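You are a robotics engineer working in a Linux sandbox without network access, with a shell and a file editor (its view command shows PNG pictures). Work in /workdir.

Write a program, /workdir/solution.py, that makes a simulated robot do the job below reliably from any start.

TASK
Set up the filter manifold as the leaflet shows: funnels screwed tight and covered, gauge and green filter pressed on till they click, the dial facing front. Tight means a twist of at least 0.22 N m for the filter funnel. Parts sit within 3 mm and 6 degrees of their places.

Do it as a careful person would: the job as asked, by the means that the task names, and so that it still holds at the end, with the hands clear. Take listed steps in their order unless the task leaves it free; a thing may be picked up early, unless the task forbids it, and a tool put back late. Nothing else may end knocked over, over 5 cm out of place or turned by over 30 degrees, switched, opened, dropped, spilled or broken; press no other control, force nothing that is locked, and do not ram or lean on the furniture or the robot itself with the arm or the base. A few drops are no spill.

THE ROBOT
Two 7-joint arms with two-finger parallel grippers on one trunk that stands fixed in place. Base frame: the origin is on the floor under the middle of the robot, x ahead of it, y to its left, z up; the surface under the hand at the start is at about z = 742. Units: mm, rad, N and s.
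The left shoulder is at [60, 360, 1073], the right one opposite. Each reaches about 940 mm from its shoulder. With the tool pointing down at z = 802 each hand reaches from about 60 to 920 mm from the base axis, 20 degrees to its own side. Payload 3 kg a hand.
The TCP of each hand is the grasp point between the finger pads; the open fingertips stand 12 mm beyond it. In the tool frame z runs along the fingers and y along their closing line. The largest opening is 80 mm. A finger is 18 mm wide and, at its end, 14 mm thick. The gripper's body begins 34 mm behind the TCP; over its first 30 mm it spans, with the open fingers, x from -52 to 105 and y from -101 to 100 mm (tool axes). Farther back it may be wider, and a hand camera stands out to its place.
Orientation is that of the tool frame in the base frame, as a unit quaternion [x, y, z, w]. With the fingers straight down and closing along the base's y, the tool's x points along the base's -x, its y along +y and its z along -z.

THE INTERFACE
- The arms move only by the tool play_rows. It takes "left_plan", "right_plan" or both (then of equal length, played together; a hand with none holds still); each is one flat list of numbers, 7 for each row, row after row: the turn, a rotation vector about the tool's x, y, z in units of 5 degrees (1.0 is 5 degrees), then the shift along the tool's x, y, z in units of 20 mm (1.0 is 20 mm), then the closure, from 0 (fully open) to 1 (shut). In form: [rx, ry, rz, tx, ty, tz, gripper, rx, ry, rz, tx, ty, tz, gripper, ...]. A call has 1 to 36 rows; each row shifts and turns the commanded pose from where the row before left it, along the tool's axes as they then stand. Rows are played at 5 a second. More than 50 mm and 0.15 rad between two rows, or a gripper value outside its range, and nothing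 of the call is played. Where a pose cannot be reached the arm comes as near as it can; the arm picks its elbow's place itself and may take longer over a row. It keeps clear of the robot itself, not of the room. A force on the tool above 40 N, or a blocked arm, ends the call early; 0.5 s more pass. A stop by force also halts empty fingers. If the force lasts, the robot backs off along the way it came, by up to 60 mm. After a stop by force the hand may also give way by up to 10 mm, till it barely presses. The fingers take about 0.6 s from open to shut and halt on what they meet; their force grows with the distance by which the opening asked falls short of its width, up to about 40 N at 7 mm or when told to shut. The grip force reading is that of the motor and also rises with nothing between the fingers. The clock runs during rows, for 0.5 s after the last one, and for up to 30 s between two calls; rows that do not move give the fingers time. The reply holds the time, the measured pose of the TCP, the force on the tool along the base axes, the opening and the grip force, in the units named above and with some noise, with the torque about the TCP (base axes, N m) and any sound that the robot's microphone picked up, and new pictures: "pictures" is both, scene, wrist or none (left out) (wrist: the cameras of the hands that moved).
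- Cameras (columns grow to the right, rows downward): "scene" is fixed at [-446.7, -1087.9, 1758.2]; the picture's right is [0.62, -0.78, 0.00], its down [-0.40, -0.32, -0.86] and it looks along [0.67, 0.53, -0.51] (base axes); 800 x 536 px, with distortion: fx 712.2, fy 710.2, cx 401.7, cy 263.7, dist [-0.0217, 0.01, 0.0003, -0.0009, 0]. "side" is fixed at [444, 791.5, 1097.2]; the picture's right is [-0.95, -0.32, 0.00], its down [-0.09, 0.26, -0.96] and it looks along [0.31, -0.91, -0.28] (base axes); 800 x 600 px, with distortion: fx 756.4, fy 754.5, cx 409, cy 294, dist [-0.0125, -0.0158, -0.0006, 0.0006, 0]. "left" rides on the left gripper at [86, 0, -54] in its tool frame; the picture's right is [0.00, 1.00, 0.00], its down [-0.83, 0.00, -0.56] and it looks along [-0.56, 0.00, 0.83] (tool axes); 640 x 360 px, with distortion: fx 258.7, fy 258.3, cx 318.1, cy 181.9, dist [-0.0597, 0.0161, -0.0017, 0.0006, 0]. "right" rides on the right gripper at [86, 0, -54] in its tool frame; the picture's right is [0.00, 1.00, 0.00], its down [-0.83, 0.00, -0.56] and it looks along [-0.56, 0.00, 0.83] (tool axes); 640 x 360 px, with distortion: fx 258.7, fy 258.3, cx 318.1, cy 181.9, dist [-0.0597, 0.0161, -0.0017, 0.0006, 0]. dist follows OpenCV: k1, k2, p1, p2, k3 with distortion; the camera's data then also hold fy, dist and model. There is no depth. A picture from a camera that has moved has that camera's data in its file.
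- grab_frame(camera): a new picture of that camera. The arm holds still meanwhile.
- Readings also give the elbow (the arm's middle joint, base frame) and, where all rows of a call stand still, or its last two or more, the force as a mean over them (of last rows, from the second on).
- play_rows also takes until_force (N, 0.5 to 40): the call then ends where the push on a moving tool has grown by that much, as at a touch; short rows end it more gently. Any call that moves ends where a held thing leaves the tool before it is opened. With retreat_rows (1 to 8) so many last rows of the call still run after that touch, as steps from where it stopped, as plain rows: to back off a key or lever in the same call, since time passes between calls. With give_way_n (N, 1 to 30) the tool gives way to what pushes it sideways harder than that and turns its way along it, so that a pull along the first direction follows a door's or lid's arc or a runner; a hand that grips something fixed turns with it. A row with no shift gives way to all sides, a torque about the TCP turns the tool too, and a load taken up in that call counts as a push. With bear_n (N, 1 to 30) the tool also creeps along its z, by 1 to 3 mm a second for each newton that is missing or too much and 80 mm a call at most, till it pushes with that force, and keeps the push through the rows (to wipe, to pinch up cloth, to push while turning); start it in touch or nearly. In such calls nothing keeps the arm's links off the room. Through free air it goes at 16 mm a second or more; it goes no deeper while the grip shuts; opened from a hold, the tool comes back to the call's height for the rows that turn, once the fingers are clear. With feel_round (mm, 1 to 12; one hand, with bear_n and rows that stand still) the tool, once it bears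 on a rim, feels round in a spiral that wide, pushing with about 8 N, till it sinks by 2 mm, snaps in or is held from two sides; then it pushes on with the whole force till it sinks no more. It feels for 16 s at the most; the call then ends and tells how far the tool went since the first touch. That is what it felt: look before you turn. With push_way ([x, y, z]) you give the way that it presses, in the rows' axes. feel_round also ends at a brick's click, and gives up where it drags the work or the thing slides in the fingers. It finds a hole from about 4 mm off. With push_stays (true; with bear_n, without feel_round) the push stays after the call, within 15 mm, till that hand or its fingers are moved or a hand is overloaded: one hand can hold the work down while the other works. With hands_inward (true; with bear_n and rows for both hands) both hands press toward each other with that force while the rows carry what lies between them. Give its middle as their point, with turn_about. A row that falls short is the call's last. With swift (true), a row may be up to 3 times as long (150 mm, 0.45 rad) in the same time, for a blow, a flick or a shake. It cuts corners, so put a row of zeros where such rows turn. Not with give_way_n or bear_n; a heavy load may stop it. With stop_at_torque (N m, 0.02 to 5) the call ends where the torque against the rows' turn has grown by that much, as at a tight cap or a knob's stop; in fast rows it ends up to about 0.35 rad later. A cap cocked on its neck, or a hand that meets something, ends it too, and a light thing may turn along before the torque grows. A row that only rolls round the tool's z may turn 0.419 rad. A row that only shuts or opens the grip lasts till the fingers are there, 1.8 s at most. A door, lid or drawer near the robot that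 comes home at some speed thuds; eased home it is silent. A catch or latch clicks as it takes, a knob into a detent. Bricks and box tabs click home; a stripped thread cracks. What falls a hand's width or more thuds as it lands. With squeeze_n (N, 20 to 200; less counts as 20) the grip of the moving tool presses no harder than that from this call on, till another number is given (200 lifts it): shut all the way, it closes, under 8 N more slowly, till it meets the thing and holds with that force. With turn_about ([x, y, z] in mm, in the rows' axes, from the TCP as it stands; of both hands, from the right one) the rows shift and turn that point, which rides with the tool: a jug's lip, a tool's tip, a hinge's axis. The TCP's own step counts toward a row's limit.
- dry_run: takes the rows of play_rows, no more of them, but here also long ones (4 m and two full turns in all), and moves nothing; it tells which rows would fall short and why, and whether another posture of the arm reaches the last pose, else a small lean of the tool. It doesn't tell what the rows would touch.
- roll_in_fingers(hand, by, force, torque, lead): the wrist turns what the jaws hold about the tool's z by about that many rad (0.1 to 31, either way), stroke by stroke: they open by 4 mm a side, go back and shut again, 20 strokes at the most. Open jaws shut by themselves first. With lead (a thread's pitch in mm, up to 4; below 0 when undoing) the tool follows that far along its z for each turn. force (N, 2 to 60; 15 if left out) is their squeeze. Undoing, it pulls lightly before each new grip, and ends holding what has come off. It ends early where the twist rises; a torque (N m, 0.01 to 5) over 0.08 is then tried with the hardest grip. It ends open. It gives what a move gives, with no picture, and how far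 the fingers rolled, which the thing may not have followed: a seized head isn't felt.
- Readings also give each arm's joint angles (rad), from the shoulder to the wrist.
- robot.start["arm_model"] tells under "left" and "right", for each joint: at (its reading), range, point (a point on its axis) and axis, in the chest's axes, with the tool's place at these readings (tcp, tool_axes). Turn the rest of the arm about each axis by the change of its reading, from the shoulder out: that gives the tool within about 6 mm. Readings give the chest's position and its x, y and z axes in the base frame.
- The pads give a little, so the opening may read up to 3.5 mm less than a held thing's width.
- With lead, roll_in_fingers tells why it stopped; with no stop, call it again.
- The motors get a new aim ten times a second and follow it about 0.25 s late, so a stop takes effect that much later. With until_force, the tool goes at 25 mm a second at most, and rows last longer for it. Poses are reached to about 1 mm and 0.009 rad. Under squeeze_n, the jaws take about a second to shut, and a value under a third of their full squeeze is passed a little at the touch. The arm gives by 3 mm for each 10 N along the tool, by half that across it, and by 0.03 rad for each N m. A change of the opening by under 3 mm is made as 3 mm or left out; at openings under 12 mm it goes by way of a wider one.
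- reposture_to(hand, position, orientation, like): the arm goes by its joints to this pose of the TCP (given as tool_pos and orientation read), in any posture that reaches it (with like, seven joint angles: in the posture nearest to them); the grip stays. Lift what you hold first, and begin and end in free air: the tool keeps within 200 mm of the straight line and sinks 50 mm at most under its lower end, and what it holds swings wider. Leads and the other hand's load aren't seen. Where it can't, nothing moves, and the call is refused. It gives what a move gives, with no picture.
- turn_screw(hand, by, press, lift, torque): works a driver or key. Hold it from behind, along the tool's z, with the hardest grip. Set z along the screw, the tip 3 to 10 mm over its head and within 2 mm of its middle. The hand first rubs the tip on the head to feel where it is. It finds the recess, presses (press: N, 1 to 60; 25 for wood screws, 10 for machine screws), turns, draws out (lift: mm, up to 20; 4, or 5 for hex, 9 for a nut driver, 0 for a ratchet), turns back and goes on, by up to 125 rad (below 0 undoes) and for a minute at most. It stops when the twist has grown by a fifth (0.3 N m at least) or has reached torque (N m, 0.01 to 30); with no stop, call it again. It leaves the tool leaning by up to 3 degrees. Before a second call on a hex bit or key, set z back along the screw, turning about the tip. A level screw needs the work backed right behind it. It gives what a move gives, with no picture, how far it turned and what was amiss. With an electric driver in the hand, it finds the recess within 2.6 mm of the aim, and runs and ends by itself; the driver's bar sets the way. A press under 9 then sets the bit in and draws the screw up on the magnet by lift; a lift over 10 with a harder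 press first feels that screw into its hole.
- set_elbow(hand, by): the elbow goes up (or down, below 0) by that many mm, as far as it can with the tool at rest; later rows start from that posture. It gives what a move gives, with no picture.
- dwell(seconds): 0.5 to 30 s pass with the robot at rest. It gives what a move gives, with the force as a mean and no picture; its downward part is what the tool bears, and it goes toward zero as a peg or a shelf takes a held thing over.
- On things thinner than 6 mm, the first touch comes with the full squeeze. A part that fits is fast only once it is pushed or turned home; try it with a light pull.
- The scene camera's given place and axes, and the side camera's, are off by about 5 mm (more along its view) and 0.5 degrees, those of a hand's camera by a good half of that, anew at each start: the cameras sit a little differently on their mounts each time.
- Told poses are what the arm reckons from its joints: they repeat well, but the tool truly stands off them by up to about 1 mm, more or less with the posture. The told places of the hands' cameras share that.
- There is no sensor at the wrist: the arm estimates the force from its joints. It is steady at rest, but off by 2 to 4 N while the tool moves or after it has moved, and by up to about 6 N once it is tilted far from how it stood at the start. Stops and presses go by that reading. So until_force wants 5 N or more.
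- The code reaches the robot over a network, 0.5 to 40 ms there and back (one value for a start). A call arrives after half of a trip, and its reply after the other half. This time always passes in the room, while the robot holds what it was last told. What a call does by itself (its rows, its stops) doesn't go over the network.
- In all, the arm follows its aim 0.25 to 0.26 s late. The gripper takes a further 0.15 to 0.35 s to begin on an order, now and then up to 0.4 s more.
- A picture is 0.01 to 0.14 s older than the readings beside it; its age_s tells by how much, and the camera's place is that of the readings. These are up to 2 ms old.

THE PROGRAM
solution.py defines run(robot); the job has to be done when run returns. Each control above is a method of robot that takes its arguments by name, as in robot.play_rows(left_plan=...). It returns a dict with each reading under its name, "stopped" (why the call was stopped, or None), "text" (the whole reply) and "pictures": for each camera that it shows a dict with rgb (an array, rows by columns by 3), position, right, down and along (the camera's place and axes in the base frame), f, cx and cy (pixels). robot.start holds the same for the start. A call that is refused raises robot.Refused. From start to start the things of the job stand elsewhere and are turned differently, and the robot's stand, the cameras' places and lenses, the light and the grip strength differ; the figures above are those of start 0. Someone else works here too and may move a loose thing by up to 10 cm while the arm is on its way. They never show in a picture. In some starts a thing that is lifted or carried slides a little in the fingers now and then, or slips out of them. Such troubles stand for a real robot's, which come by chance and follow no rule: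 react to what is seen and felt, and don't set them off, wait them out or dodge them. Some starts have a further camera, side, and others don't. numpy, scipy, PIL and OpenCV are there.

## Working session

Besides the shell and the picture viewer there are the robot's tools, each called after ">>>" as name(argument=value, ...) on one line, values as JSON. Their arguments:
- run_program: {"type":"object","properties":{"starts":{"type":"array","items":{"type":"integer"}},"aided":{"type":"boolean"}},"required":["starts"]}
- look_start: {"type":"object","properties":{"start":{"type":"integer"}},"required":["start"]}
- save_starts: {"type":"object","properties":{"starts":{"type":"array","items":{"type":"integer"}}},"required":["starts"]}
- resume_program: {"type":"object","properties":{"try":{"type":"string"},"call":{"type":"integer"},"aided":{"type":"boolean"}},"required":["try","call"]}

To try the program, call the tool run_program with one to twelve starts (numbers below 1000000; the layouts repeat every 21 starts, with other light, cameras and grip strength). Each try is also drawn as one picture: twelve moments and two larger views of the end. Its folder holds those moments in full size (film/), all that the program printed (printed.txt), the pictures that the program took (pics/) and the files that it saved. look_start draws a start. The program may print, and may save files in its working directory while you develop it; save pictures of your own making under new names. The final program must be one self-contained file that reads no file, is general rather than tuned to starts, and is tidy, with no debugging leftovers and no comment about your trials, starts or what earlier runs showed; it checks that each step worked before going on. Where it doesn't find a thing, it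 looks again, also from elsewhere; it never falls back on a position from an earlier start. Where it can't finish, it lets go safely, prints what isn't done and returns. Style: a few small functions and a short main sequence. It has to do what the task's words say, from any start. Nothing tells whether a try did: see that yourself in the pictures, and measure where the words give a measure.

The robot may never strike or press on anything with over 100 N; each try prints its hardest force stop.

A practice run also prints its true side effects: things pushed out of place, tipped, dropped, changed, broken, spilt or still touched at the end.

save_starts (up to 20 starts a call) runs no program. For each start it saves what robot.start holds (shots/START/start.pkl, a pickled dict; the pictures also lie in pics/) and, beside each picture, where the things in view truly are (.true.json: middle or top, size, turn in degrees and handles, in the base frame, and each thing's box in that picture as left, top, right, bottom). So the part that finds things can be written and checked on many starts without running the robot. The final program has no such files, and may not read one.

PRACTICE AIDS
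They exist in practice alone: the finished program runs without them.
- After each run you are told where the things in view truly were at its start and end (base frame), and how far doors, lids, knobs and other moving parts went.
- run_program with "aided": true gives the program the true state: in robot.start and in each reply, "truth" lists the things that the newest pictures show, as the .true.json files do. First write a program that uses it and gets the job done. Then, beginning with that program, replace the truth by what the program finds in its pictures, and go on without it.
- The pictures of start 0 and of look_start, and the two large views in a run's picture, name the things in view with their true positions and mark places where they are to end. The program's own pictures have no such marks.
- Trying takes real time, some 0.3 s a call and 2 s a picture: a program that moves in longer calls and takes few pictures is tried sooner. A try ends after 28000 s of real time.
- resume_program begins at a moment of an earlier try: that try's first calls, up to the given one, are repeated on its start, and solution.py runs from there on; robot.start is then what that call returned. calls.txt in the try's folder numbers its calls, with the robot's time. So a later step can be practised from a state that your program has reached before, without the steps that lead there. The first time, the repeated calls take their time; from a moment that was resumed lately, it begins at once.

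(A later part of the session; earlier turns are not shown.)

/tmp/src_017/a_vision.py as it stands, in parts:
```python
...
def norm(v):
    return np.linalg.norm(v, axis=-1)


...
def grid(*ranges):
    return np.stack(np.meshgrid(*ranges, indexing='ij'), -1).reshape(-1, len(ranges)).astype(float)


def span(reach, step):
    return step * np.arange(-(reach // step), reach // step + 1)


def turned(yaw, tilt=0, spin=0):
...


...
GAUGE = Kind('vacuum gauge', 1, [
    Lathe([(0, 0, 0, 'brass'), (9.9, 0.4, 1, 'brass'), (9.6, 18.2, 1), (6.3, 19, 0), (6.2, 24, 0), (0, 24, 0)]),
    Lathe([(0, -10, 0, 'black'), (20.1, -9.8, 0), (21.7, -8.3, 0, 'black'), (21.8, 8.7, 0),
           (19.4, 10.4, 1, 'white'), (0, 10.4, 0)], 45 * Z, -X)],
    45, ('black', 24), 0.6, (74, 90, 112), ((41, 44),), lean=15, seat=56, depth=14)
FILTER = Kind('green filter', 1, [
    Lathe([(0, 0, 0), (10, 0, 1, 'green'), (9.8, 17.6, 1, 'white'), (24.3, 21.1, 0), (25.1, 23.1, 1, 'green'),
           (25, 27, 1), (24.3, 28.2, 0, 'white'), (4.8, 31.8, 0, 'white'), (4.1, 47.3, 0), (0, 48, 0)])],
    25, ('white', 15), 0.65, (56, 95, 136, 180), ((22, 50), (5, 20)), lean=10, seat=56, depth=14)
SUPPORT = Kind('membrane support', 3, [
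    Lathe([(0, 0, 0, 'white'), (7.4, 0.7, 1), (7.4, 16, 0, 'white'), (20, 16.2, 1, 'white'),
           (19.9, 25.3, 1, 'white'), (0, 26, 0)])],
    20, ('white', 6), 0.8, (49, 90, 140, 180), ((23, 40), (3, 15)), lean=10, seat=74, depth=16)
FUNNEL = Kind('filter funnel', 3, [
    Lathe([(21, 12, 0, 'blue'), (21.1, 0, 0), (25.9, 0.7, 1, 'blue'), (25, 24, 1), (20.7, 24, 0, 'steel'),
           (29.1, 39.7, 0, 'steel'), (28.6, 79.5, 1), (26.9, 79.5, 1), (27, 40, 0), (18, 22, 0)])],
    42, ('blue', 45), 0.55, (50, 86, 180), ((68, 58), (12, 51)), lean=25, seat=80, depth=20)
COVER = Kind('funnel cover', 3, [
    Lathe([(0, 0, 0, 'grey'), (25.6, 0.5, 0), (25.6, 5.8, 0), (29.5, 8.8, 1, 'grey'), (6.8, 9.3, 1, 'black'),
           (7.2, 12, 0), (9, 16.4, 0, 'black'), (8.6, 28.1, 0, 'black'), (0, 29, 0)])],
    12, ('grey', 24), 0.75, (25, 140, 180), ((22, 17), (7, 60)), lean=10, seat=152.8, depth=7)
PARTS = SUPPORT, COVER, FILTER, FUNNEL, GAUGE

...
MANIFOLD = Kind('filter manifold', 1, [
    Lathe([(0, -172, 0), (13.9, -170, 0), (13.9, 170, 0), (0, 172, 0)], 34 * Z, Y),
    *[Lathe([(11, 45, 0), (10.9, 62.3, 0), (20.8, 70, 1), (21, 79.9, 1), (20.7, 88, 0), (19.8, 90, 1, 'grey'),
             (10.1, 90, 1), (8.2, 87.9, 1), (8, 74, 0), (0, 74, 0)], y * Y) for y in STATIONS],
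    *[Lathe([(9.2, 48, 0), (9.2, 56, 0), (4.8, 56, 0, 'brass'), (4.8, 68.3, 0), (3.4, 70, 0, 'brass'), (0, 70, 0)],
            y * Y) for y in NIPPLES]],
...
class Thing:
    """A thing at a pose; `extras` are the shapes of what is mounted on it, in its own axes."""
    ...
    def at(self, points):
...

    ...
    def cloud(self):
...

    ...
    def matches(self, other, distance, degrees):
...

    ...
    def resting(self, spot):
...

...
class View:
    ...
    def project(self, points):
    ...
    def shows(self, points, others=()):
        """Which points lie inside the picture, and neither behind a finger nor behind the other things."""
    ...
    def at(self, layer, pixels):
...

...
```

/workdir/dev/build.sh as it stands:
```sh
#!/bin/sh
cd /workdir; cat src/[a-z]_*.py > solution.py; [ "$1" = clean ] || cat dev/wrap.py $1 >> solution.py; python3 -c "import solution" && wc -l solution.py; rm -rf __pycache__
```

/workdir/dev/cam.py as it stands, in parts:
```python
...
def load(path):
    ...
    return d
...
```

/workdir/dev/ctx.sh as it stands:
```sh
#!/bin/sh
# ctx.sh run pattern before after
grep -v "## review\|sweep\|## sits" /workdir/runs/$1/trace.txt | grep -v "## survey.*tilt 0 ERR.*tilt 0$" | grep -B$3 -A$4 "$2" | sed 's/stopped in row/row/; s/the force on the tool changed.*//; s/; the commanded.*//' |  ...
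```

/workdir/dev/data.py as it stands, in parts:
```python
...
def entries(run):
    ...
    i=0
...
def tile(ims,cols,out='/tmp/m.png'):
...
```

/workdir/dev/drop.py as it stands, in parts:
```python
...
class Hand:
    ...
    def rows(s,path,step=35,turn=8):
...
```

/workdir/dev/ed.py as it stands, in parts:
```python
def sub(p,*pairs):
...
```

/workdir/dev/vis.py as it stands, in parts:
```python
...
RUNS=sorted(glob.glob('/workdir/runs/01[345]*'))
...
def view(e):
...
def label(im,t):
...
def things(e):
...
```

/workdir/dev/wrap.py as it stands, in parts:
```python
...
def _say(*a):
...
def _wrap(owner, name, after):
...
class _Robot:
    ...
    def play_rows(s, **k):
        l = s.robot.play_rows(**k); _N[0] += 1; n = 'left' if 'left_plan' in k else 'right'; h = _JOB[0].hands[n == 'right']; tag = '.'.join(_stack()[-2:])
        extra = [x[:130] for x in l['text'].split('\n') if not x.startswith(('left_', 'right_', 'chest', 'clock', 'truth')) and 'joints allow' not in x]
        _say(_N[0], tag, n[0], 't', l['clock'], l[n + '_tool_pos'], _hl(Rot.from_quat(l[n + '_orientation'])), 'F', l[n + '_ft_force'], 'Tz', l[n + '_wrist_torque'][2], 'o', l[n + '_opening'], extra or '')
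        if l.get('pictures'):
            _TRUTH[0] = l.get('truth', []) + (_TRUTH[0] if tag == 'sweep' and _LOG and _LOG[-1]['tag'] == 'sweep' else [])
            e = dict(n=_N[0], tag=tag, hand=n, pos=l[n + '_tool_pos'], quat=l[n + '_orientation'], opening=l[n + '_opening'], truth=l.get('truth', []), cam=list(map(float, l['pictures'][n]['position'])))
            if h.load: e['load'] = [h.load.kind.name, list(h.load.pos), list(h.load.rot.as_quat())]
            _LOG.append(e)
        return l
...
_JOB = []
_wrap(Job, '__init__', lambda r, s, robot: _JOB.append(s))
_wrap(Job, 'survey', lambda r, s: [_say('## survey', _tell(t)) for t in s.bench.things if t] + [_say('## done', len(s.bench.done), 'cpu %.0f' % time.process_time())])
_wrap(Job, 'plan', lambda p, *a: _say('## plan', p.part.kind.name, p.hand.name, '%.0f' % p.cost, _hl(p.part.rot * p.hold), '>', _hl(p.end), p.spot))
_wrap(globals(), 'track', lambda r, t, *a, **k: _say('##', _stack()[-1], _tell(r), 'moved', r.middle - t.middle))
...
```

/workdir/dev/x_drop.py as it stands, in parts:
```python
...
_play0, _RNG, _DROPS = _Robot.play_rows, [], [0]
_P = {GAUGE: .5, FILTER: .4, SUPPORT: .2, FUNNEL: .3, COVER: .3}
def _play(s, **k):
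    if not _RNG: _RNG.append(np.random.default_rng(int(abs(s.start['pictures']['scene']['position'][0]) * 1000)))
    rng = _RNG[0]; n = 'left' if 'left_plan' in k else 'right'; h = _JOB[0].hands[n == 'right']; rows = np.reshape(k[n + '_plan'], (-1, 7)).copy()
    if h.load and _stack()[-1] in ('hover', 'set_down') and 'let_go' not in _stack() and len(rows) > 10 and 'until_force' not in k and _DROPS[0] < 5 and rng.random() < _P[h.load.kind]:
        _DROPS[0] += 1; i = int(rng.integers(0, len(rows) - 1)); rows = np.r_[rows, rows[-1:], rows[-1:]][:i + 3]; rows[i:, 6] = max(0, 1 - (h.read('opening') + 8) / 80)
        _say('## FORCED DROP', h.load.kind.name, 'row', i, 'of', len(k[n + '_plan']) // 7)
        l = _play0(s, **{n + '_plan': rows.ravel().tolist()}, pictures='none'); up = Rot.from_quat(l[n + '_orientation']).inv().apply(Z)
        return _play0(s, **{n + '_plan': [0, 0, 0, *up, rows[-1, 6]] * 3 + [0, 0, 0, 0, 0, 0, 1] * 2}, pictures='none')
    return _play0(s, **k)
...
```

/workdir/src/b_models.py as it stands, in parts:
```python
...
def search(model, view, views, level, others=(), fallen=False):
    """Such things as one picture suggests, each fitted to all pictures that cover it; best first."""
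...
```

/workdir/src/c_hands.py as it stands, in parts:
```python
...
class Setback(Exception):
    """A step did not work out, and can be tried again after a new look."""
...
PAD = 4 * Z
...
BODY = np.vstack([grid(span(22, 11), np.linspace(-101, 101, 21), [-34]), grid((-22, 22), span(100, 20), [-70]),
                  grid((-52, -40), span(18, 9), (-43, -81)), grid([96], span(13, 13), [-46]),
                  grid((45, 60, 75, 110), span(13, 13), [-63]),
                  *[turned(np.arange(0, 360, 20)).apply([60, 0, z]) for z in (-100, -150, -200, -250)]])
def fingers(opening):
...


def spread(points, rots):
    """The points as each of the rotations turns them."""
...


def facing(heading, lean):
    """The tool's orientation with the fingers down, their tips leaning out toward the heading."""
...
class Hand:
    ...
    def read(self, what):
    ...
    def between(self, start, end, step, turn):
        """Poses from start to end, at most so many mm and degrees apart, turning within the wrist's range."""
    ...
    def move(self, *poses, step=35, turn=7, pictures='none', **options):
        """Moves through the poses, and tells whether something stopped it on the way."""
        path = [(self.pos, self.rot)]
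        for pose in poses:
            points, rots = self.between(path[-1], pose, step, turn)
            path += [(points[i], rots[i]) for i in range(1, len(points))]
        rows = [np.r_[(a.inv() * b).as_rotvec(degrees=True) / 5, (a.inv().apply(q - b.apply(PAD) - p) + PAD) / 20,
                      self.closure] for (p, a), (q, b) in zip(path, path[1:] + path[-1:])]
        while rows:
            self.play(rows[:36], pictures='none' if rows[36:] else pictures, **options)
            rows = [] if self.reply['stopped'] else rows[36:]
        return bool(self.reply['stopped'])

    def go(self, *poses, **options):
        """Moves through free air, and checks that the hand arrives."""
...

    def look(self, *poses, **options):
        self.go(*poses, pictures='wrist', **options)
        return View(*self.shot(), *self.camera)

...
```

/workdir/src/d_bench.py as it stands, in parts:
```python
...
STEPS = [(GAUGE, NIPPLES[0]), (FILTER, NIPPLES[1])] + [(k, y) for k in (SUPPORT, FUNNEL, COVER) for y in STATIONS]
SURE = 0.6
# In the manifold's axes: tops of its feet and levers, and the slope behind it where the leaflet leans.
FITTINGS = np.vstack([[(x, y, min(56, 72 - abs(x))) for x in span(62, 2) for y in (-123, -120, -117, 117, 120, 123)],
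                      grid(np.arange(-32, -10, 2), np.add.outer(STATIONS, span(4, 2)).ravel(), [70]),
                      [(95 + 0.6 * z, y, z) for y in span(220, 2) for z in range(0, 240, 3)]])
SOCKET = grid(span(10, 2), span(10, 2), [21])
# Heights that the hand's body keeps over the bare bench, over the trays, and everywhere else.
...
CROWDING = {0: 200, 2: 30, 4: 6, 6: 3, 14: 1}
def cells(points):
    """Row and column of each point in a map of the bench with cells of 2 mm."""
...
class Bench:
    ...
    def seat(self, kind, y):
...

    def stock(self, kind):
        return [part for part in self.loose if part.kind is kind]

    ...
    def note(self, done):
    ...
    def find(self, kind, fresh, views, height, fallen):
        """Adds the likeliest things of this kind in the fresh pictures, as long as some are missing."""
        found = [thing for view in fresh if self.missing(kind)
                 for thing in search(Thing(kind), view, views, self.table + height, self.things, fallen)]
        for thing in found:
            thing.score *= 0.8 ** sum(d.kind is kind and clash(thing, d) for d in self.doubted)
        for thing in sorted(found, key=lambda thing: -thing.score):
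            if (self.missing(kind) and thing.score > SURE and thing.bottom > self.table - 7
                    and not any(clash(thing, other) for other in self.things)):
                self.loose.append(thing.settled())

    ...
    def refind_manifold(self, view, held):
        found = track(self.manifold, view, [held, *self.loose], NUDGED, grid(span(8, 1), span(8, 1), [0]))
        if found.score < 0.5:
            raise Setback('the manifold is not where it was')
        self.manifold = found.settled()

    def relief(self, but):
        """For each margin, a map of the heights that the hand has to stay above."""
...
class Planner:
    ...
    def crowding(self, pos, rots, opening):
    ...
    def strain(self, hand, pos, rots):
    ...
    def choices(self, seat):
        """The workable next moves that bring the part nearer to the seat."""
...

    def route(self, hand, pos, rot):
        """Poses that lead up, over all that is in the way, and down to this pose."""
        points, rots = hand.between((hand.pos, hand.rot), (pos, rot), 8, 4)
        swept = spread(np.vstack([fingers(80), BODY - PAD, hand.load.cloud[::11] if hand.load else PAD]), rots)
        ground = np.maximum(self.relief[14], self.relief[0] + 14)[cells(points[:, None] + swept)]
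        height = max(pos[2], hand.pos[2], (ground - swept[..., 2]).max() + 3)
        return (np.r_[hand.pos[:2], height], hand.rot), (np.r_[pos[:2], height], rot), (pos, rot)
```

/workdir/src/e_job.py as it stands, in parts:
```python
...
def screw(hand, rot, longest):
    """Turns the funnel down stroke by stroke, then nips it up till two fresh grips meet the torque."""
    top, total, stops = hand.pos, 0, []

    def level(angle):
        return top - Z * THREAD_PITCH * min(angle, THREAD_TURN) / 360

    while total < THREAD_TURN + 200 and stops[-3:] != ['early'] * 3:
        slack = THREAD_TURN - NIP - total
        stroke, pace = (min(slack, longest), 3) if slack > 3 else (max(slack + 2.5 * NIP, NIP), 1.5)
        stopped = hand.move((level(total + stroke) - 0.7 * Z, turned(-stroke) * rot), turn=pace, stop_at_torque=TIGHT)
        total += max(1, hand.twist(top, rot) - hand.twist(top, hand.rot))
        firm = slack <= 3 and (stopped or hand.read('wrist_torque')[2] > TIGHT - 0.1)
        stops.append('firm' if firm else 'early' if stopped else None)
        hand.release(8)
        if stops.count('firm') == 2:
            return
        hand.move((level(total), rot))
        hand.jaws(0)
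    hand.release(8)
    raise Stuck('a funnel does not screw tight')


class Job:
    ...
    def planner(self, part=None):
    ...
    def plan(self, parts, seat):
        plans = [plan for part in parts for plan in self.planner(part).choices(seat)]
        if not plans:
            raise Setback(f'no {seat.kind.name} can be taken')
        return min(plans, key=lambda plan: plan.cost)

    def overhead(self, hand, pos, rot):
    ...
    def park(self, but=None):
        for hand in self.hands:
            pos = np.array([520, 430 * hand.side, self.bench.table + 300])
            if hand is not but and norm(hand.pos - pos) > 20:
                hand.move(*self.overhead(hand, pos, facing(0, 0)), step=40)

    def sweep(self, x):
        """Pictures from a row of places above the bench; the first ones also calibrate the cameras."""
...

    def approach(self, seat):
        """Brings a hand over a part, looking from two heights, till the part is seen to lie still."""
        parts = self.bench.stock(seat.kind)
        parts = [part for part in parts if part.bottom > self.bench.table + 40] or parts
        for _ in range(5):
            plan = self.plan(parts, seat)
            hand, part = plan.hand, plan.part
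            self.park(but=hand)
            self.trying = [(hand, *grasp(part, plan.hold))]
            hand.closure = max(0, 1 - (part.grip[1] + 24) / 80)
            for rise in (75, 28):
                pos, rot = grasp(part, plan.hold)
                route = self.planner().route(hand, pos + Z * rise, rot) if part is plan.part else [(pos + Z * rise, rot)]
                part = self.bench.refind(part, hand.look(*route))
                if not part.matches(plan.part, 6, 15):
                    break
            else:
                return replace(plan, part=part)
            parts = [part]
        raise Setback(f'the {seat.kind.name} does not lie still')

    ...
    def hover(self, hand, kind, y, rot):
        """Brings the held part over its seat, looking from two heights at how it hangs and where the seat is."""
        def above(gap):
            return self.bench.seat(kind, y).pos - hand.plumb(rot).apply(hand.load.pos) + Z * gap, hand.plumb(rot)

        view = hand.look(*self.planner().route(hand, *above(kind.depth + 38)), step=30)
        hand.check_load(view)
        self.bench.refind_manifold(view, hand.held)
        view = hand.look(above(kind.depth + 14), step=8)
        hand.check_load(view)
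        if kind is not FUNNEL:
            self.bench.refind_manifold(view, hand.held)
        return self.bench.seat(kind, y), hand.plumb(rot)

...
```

View /tmp/m.png

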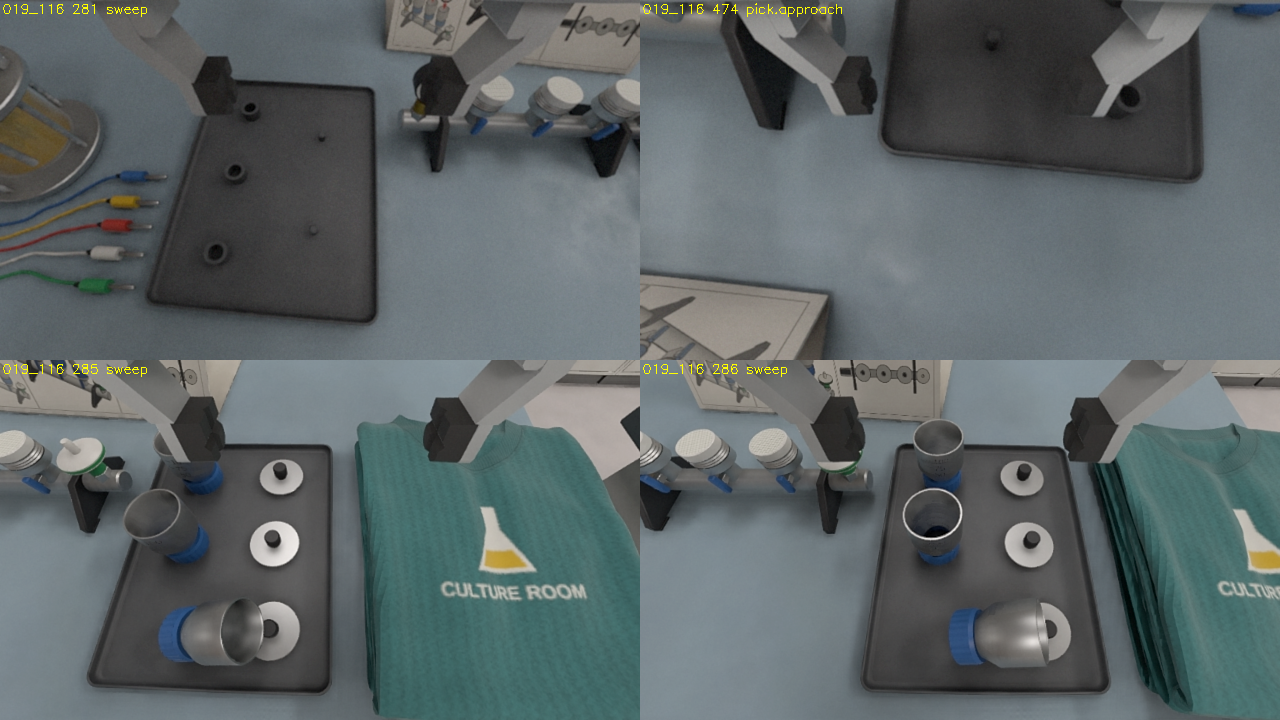

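```bash
cd /workdir && cat > dev/scatter.py <<'E'
import re,sys,glob,json,numpy as np
np.set_printoptions(suppress=True,precision=0)
R={}
for f in sorted(sum([glob.glob(f'/workdir/runs/{a}*/trace.txt') for a in sys.argv[1:]],[])):
    L=open(f).read().split('\n')
    for i,l in enumerate(L):
        m=re.match(r'## SETBACK the \w+ (\w+) slipped',l)
        if not m: continue
        p=np.array(eval(re.search(r'\[.*?\]',L[i-2] if 'FORCED' in L[i-3] else L[i-1])[0]))
        S=[];rev=[]
        for k in L[i:]:
            if k.startswith('## done'): break
            q=re.match(r'## (survey|review) (\w+) s (\S+) at \[(.*?)\] tilt (\d+)',k)
            if q:
                c=np.array(q[4].split(),float)
                if q[2]=='manifold': M=c
                elif q[2]==m[1]: (S if q[1]=='survey' else rev).append((c,int(q[5]),float(q[3])))
        S=[s for s in S if all(np.linalg.norm(s[0]-r[0])>1 for r in rev)]
        d=(S[0][0]-p)[:2] if S else None
        R.setdefault(m[1],[]).append(f"{(p-M+[0,0,45]).round().astype(int).tolist()}>{'LOST' if d is None else int(np.hypot(*d))}/{S[0][1] if S else ''}")
for k in R: print(k,len(R[k]),' '.join(x.replace(' ','') for x in R[k]))
E
python3 dev/scatter.py 016 017 019
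cat > dev/t_edge.py <<'E'
exec(open('/workdir/dev/vis.py').read())
ims=[]
for r in sorted(glob.glob('/workdir/runs/017*'))[::2]:
    E=entries(r)[:7]; m=[t for e in E for t in things(e) if t.kind is MANIFOLD][0]
    P=m.at(grid(np.arange(200,-360,-2),np.arange(560,-560,-2),[0])); im=np.zeros((len(P),3),np.uint8); bd=np.full(len(P),1e9)
    for e in E:
        v=view(e); d=np.where(v.shows(P),abs(P[:,1]-v.eye[1]),2e9); k=d<bd; im[k]=v.at(v.picture['rgb'],v.project(P[k])); bd=np.minimum(bd,d)
    im=np.ascontiguousarray((255*(im/255)**.7).astype(np.uint8).reshape(280,560,3))
    for x in (-100,-200,-300): cv2.line(im,(250,(200-x)//2),(310,(200-x)//2),(255,255,0))
    ims.append(label(im,r[-3:]+str(m.pos.round())))
tile(ims,2)
E
python3 dev/t_edge.py
```

```text
support 14 [-170,47,74]>110/179 [-169,25,154]>37/49 [-108,272,65]>58/0 [-74,332,67]>57/0 [-92,281,65]>70/50 [-159,30,155]>28/90 [-106,316,67]>84/179 [-181,62,66]>30/48 [-174,241,66]>97/49 [-75,206,66]>70/0 [-78,206,164]>54/49 [-137,-2,154]>47/50 [-3,82,159]>213/178 [-155,135,120]>71/179
cover 6 [-64,-237,222]>42/0 [-171,-363,147]>3/0 [-59,-372,154]>12/0 [-70,-368,53]>16/0 [-107,-362,194]>18/0 [-139,-335,223]>41/0
funnel 7 [-153,-264,176]>5/0 [14,-202,209]>92/84 [-196,29,183]>66/85 [-54,-208,210]>38/0 [-55,-20,211]>55/0 [-164,-222,210]>103/62 [-2,-2,212]>127/86
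filter 9 [-71,-83,133]>39/55 [-55,223,65]>59/0 [-153,74,64]>71/0 [-16,-126,133]>LOST/ [-79,180,64]>31/135 [-39,-113,134]>35/0 [-91,169,73]>61/0 [-81,159,87]>71/55 [-135,90,150]>42/55
gauge 9 [-119,256,152]>23/0 [-22,169,151]>87/88 [13,152,152]>39/0 [-119,265,155]>26/0 [-78,228,152]>38/0 [3,151,154]>1/0 [-84,223,153]>47/0 [-122,255,153]>2/0 [-47,183,155]>47/0
```

View /tmp/m.png

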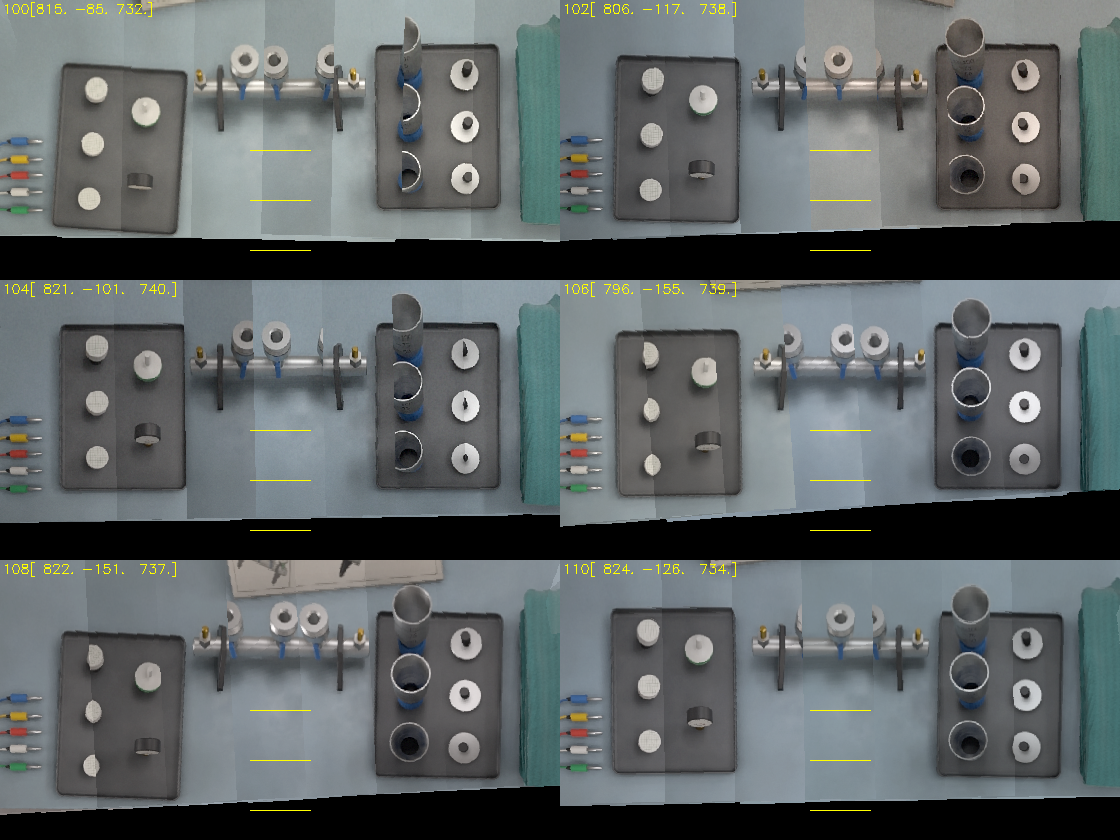

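```bash
cd /workdir && python3 - <<'E'
exec(open('dev/ed.py').read())
sub('src/a_vision.py',('PARTS = SUPPORT, COVER, FILTER, FUNNEL, GAUGE','PARTS = FUNNEL, SUPPORT, COVER, FILTER, GAUGE'))
sub('src/c_hands.py',
('''            rows = [] if self.reply['stopped'] else rows[36:]
''','''            rows = [] if self.reply['stopped'] or 'out of reach' in self.reply['text'] else rows[36:]
'''),
('''    def look(self, *poses, **options):
''','''    def unwind(self):
        """Brings the arm back to its first posture, if its shoulder has wound away from that."""
        first = np.array(self.robot.start[f'{self.name}_joint angles'])
        if abs(self.read('joint angles') - first)[:3].max() > 0.9:
            with suppress(self.robot.Refused):
                self.reply = self.robot.reposture_to(hand=self.name, position=self.read('tool_pos').tolist(),
                                                     orientation=self.rot.as_quat().tolist(), like=first.tolist())

    def look(self, *poses, **options):
'''))
sub('src/d_bench.py',
('SURE = 0.6\n','LIKELY, SURE = 0.6, 0.85\n'),
('thing.score > SURE and thing.bottom','thing.score > LIKELY and thing.bottom'),
('if found.score < 0.5:\n            raise Setback(\'the manifold','if found.score < 0.45:\n            raise Setback(\'the manifold'),
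('''    def stock(self, kind):
''','''    def lane(self, pos, y):
        """Places that lead to a seat over the bare bench, so that nothing is carried along over the manifold."""
        x0, y0, _ = self.manifold.rot.inv().apply(pos - self.manifold.pos)
        return self.manifold.at([[-LANE, np.clip(y0, -200, 200), 0]] * int(x0 > -LANE) + [[-LANE, y, 0]])

    def stock(self, kind):
'''),
('''SOCKET = grid''','''LANE = 110
SOCKET = grid'''),
('''    def route(self, hand, pos, rot):
        """Poses that lead up, over all that is in the way, and down to this pose."""
        points, rots = hand.between((hand.pos, hand.rot), (pos, rot), 8, 4)
        swept = spread(np.vstack([fingers(80), BODY - PAD, hand.load.cloud[::11] if hand.load else PAD]), rots)
        ground = np.maximum(self.relief[14], self.relief[0] + 14)[cells(points[:, None] + swept)]
        height = max(pos[2], hand.pos[2], (ground - swept[..., 2]).max() + 3)
        return (np.r_[hand.pos[:2], height], hand.rot), (np.r_[pos[:2], height], rot), (pos, rot)
''','''    def rakes(self):
        """For each hand that can: cost, hand, and a pose with its shut fingers as far behind the part as they get."""
        heading, lean, behind = grid(range(0, 360, 10), span(50, 5), range(0, 48, 2)).T
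        pos = self.part.middle + np.outer(behind, self.bench.manifold.rot.apply(X))
        pos[:, 2] = max(pos[0, 2], self.bench.table + 22)
        rots = self.bench.manifold.rot * facing(heading, lean)
        for hand in self.hands:
            costs = self.crowding(pos, rots, 0) + self.strain(hand, pos, rots) + 0.1 * abs(lean) + 1.5 * (48 - behind)
            if costs.min() < CROWDING[0]:
                yield costs.min(), hand, pos[costs.argmin()], rots[costs.argmin()]

    def route(self, hand, pos, rot, via=()):
        """Poses that lead up, over all that is in the way, and down to this pose."""
        poses = [(hand.pos, hand.rot), *[(place, rot) for place in (*via, pos)]]
        shape = np.vstack([fingers(80), BODY - PAD, hand.load.cloud[::11] if hand.load else PAD])
        ground, height = np.maximum(self.relief[14], self.relief[0] + 14), max(pos[2], hand.pos[2])
        for start, end in zip(poses, poses[1:]):
            points, rots = hand.between(start, end, 8, 4)
            swept = spread(shape, rots)
            height = max(height, (ground[cells(points[:, None] + swept)] - swept[..., 2]).max() + 3)
        return [(np.r_[place[:2], height], turn) for place, turn in poses] + [(pos, rot)]
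'''))
sub('src/e_job.py',
("        if stops.count('firm') == 2:","        if stops[-3:].count('firm') == 2:"),
("THREAD_TURN + 200","THREAD_TURN + 360"),
('''        plans = [plan for part in parts for plan in self.planner(part).choices(seat)]
        if not plans:
            raise Setback(f'no {seat.kind.name} can be taken')
        return min(plans, key=lambda plan: plan.cost)
''','''        plans = [plan for part in parts for plan in self.planner(part).choices(seat)]
        return min(plans, key=lambda plan: plan.cost, default=None)
'''),
('''np.array([520, 430 * hand.side, self.bench.table + 300])''','''np.array([640, 460 * hand.side, self.bench.table + 300])'''),
('''facing(0, 0)), step=40)
''','''facing(0, 0)), step=40)
                hand.unwind()
'''),
('''    def approach(self, seat):
''','''    def rake(self, part):
        """Sweeps a part that no grip reaches out into the open, if it lies close in front of the manifold."""
        ahead = self.bench.manifold.rot.apply(X)
        gap, ways = (self.bench.manifold.pos - part.middle) @ ahead, list(self.planner(part).rakes())
        self.bench.doubted.append(part)
        if 0 < gap < 130 and ways:
            _, hand, pos, rot = min(ways, key=lambda way: way[0])
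            self.park(but=hand)
            self.trying, hand.closure = [(hand, pos, rot)], 1
            hand.go(*self.planner().route(hand, pos + 55 * Z, rot))
            hand.move((pos, rot), step=3, until_force=6)
            hand.move((hand.pos - ahead * (140 - gap + (pos - part.middle) @ ahead), rot), step=5, until_force=15)
        self.bench.loose.remove(part)

    def approach(self, seat):
'''),
('''            plan = self.plan(parts, seat)
            hand, part = plan.hand, plan.part
''','''            plan = self.plan(parts, seat)
            if not plan:
                for part in parts[:1]:
                    self.rake(part)
                raise Setback(f'no {seat.kind.name} could be taken')
            hand, part = plan.hand, plan.part
'''),
('part.matches(plan.part, 6, 15)','part.matches(plan.part, 6, 7)'),
('''        view = hand.look(*self.planner().route(hand, *above(kind.depth + 38)), step=30)
''','''        lane = self.bench.lane(hand.pos, y)
        view = hand.look(*self.planner().route(hand, *above(kind.depth + 38), lane), step=30)
'''))
sub('dev/wrap.py',("lambda p, *a: _say('## plan'","lambda p, *a: p and _say('## plan'"),
("and 'joints allow' not in x]","and 'joints allow' not in x and 'stops so far' not in x]"),
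("'o', l[n + '_opening'], extra or '')","'o', l[n + '_opening'], 'j%.1f' % l[n + '_joint angles'][0], extra or '')"),
("_wrap(Job, '__init__'","_wrap(Hand, 'unwind', lambda r, s: _say('## unwind', s.name, s.read('joint angles'), s.pos))\n_wrap(Job, '__init__'"))
sub('dev/x_drop.py',("i = int(rng.integers(0, len(rows) - 1))","i = int(rng.integers(len(rows) - 7, len(rows) - 3))"),("in ('hover', 'set_down')","in ('hover',)"),("_P = {GAUGE: .5, FILTER: .4, SUPPORT: .2, FUNNEL: .3, COVER: .3}","_P = {GAUGE: .4, FILTER: .4, SUPPORT: .3, FUNNEL: .35, COVER: .35}"),("_DROPS[0] < 5","_DROPS[0] < 6"))
E
sed -i 's/## review\\|sweep/## review\\|## unwind\\|sweep/' dev/ctx.sh
cat > dev/t_rake.py <<'E'
exec(open('/workdir/dev/vis.py').read())
class R: start={}
r=RUNS[0]; T={}
for e in entries(r):
    if e['tag']=='survey' and e['n']<14:
        for t in things(e): T[tuple(t.t['centre'])]=t
def work(a):
    kind,tilt=a; rng=np.random.default_rng(0)
    job=Job(R); b=job.bench; b.manifold=[t for t in T.values() if t.kind is MANIFOLD][0]; b.laid_out=[t for t in T.values() if t.kind is not MANIFOLD]
    i=[k for k,_ in STEPS].index(kind)+(kind.count>1); b.note(STEPS[:i]); out=f'{kind.name[-7:]} {tilt}: '
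    from scipy.spatial import cKDTree
    tree=cKDTree(np.vstack([b.manifold.cloud,b.manifold.at(FITTINGS[:378]),b.manifold.at(FITTINGS[:378]*[1,1,.5]),b.manifold.at(FITTINGS[:378]*[1,1,.1])]))
    for x in (-110,-80,-60,-45,-35,-25,45,70):
        s=''
        for k in range(60):
            p=Thing(kind,rot=turned(rng.uniform(0,360),tilt,0)).resting(b.manifold.at([x,rng.uniform(-160,160),0]))
            if tree.query(p.cloud[::5])[0].min()<2: continue
            b.loose=[p]; pl=job.plan([p],b.seat(*STEPS[i]))
            if pl: s+='.'
            else:
                w=list(job.planner(p).rakes())
                s+=str(int(norm((min(w,key=lambda w:w[0])[2]-p.middle)[:2])//5)) if w and x<0 else 'X'
            if len(s)==6: break
        out+=f'{x}:{s} '
    return out
with Pool(2) as p:
    for o in p.imap(work,[(k,t) for k in PARTS for t in (0,*k.rests)]): print(o)
E
dev/build.sh dev/x_drop.py; time python3 dev/t_rake.py
```

```text
1224 solution.pymultiprocessing.pool.RemoteTraceback: 
"""
Traceback (most recent call last):
  File "/workdir/dev/t_rake.py", line 10, in work
    i=[k for k,_ in STEPS].index(kind)+(kind.count>1); b.note(STEPS[:i]); out=f'{kind.name[-7:]} {tilt}: '
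      ~~~~~~~~~~~~~~~~~~~~~~~~~~^^^^^^
ValueError: Kind(name='filter funnel', count=3, lathes=[<__main__.Lathe object at 0x7f4c68997150>], middle=42, cue=('blue', 45), clarity=0.55, rests=(50, 86, 180), grips=((68, 58), (12, 51)), lean=25, seat=80, depth=20) is not in list
"""

The above exception was the direct cause of the following exception:

Traceback (most recent call last):
  File "/workdir/dev/t_rake.py", line 27, in <module>
    for o in p.imap(work,[(k,t) for k in PARTS for t in (0,*k.rests)]): print(o)
             ~~~~~~^^^^^^^^^^^^^^^^^^^^^^^^^^^^^^^^^^^^^^^^^^^^^^^^^^^
ValueError: Kind(name='filter funnel', count=3, lathes=[<__main__.Lathe object at 0x7f4c68997150>], middle=42, cue=('blue', 45), clarity=0.55, rests=(50, 86, 180), grips=((68, 58), (12, 51)), lean=25, seat=80, depth=20) is not in list

real	0m0.433s
user	0m0.377s
sys	0m0.059s
```

```bash
cd /workdir && sed -i 's/kind,tilt=a;/kind,tilt=PARTS[a[0]],a[1];/; s/\[(k,t) for k in PARTS for t/[(i,t) for i,k in enumerate(PARTS) for t/' dev/t_rake.py && time timeout 560 python3 -u dev/t_rake.py
```

```text
 funnel 0: -110:...... -80:...... -60:...... -45:...... -35: -25: 45:.XXX.X 70:....XX 
 funnel 50: -110:...... -80:...... -60:..47.5 -45:.3 -35: -25: 45:XX 70:XXXXXX 
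 funnel 86: -110:...... -80:76.... -60:4553.1 -45: -35: -25: 45: 70:XXXXXX 
 funnel 180: -110:...... -80:...... -60:...... -45:...... -35: -25: 45:.X.XXX 70:XX.... 
support 0: -110:...... -80:...... -60:...... -45:....0. -35:...... -25: 45:XXXXXX 70:XXXXXX 
support 49: -110:...... -80:.3...8 -60:4.55.. -45:11110. -35:XX000. -25:XX.XXX 45:XXXXXX 70:XXXXXX 
support 90: -110:...... -80:73...8 -60:4.552. -45:11110. -35:XX00.. -25:XXXXXX 45:XXXXXX 70:XXXXXX 
support 140: -110:...... -80:...... -60:..55.. -45:.11100 -35:X00000 -25: 45:XXXXXX 70:XXXX.X 
support 180: -110:...... -80:...... -60:...... -45:...00. -35:0.0... -25:XXXXXX 45:XXXXXX 70:XXXXXX 
l cover 0: -110:...... -80:...... -60:...... -45:..X... -35:.X.XX0 -25:XXXXXX 45:XXXXXX 70:XXXXXX 
l cover 25: -110:...... -80:...... -60:.3.... -45:.2X.0. -35:XXXXXX -25: 45:XXXXXX 70:XXXXXX 
l cover 140: -110:...... -80:.2.6.. -60:.33... -45:.02X00 -35:XX.X0 -25:XXXXX 45:XXXXXX 70:XXXXXX 
l cover 180: -110:...... -80:...... -60:...... -45:...... -35: -25: 45:XXXXXX 70:XXXXXX 
 filter 0: -110:...... -80:...... -60:...... -45:1...0. -35: -25: 45:XXXXXX 70:XXX.XX 
 filter 56: -110:...... -80:...... -60:55.... -45:11000. -35:.XX0XX -25: 45:XXXXXX 70:.XXXXX 
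 filter 95: -110:...... -80:.3.8.8 -60:4.452. -45:112101 -35:XX0X -25: 45:XXXXXX 70:XX.XXX 
 filter 136: -110:...... -80:...... -60:...... -45:01101. -35:0000 -25: 45:XXXXXX 70:XX.XXX 
 filter 180: -110:...... -80:...... -60:...... -45:...... -35: -25: 45:XXXXXX 70:X.X.XX 
m gauge 0: -110:...... -80:...... -60:6..... -45:32230. -35:00..X. -25: 45:XXXXXX 70:XXXXXX 
m gauge 74: -110:...... -80:93.8.8 -60:4.552. -45:101100 -35:.0 -25: 45:XXXXXX 70:XX.XXX 
m gauge 90: -110:...... -80:9688.. -60:552..4 -45:110002 -35:XXX.XX -25: 45:XXXXXX 70:XXXXXX 
m gauge 112: -110:...... -80:93688. -60:.552.. -45:10002. -35:XX.XXX -25: 45:XXXXXX 70:XXXXXX 
real	7m12.030s
user	12m5.086s
sys	1m40.358s
```

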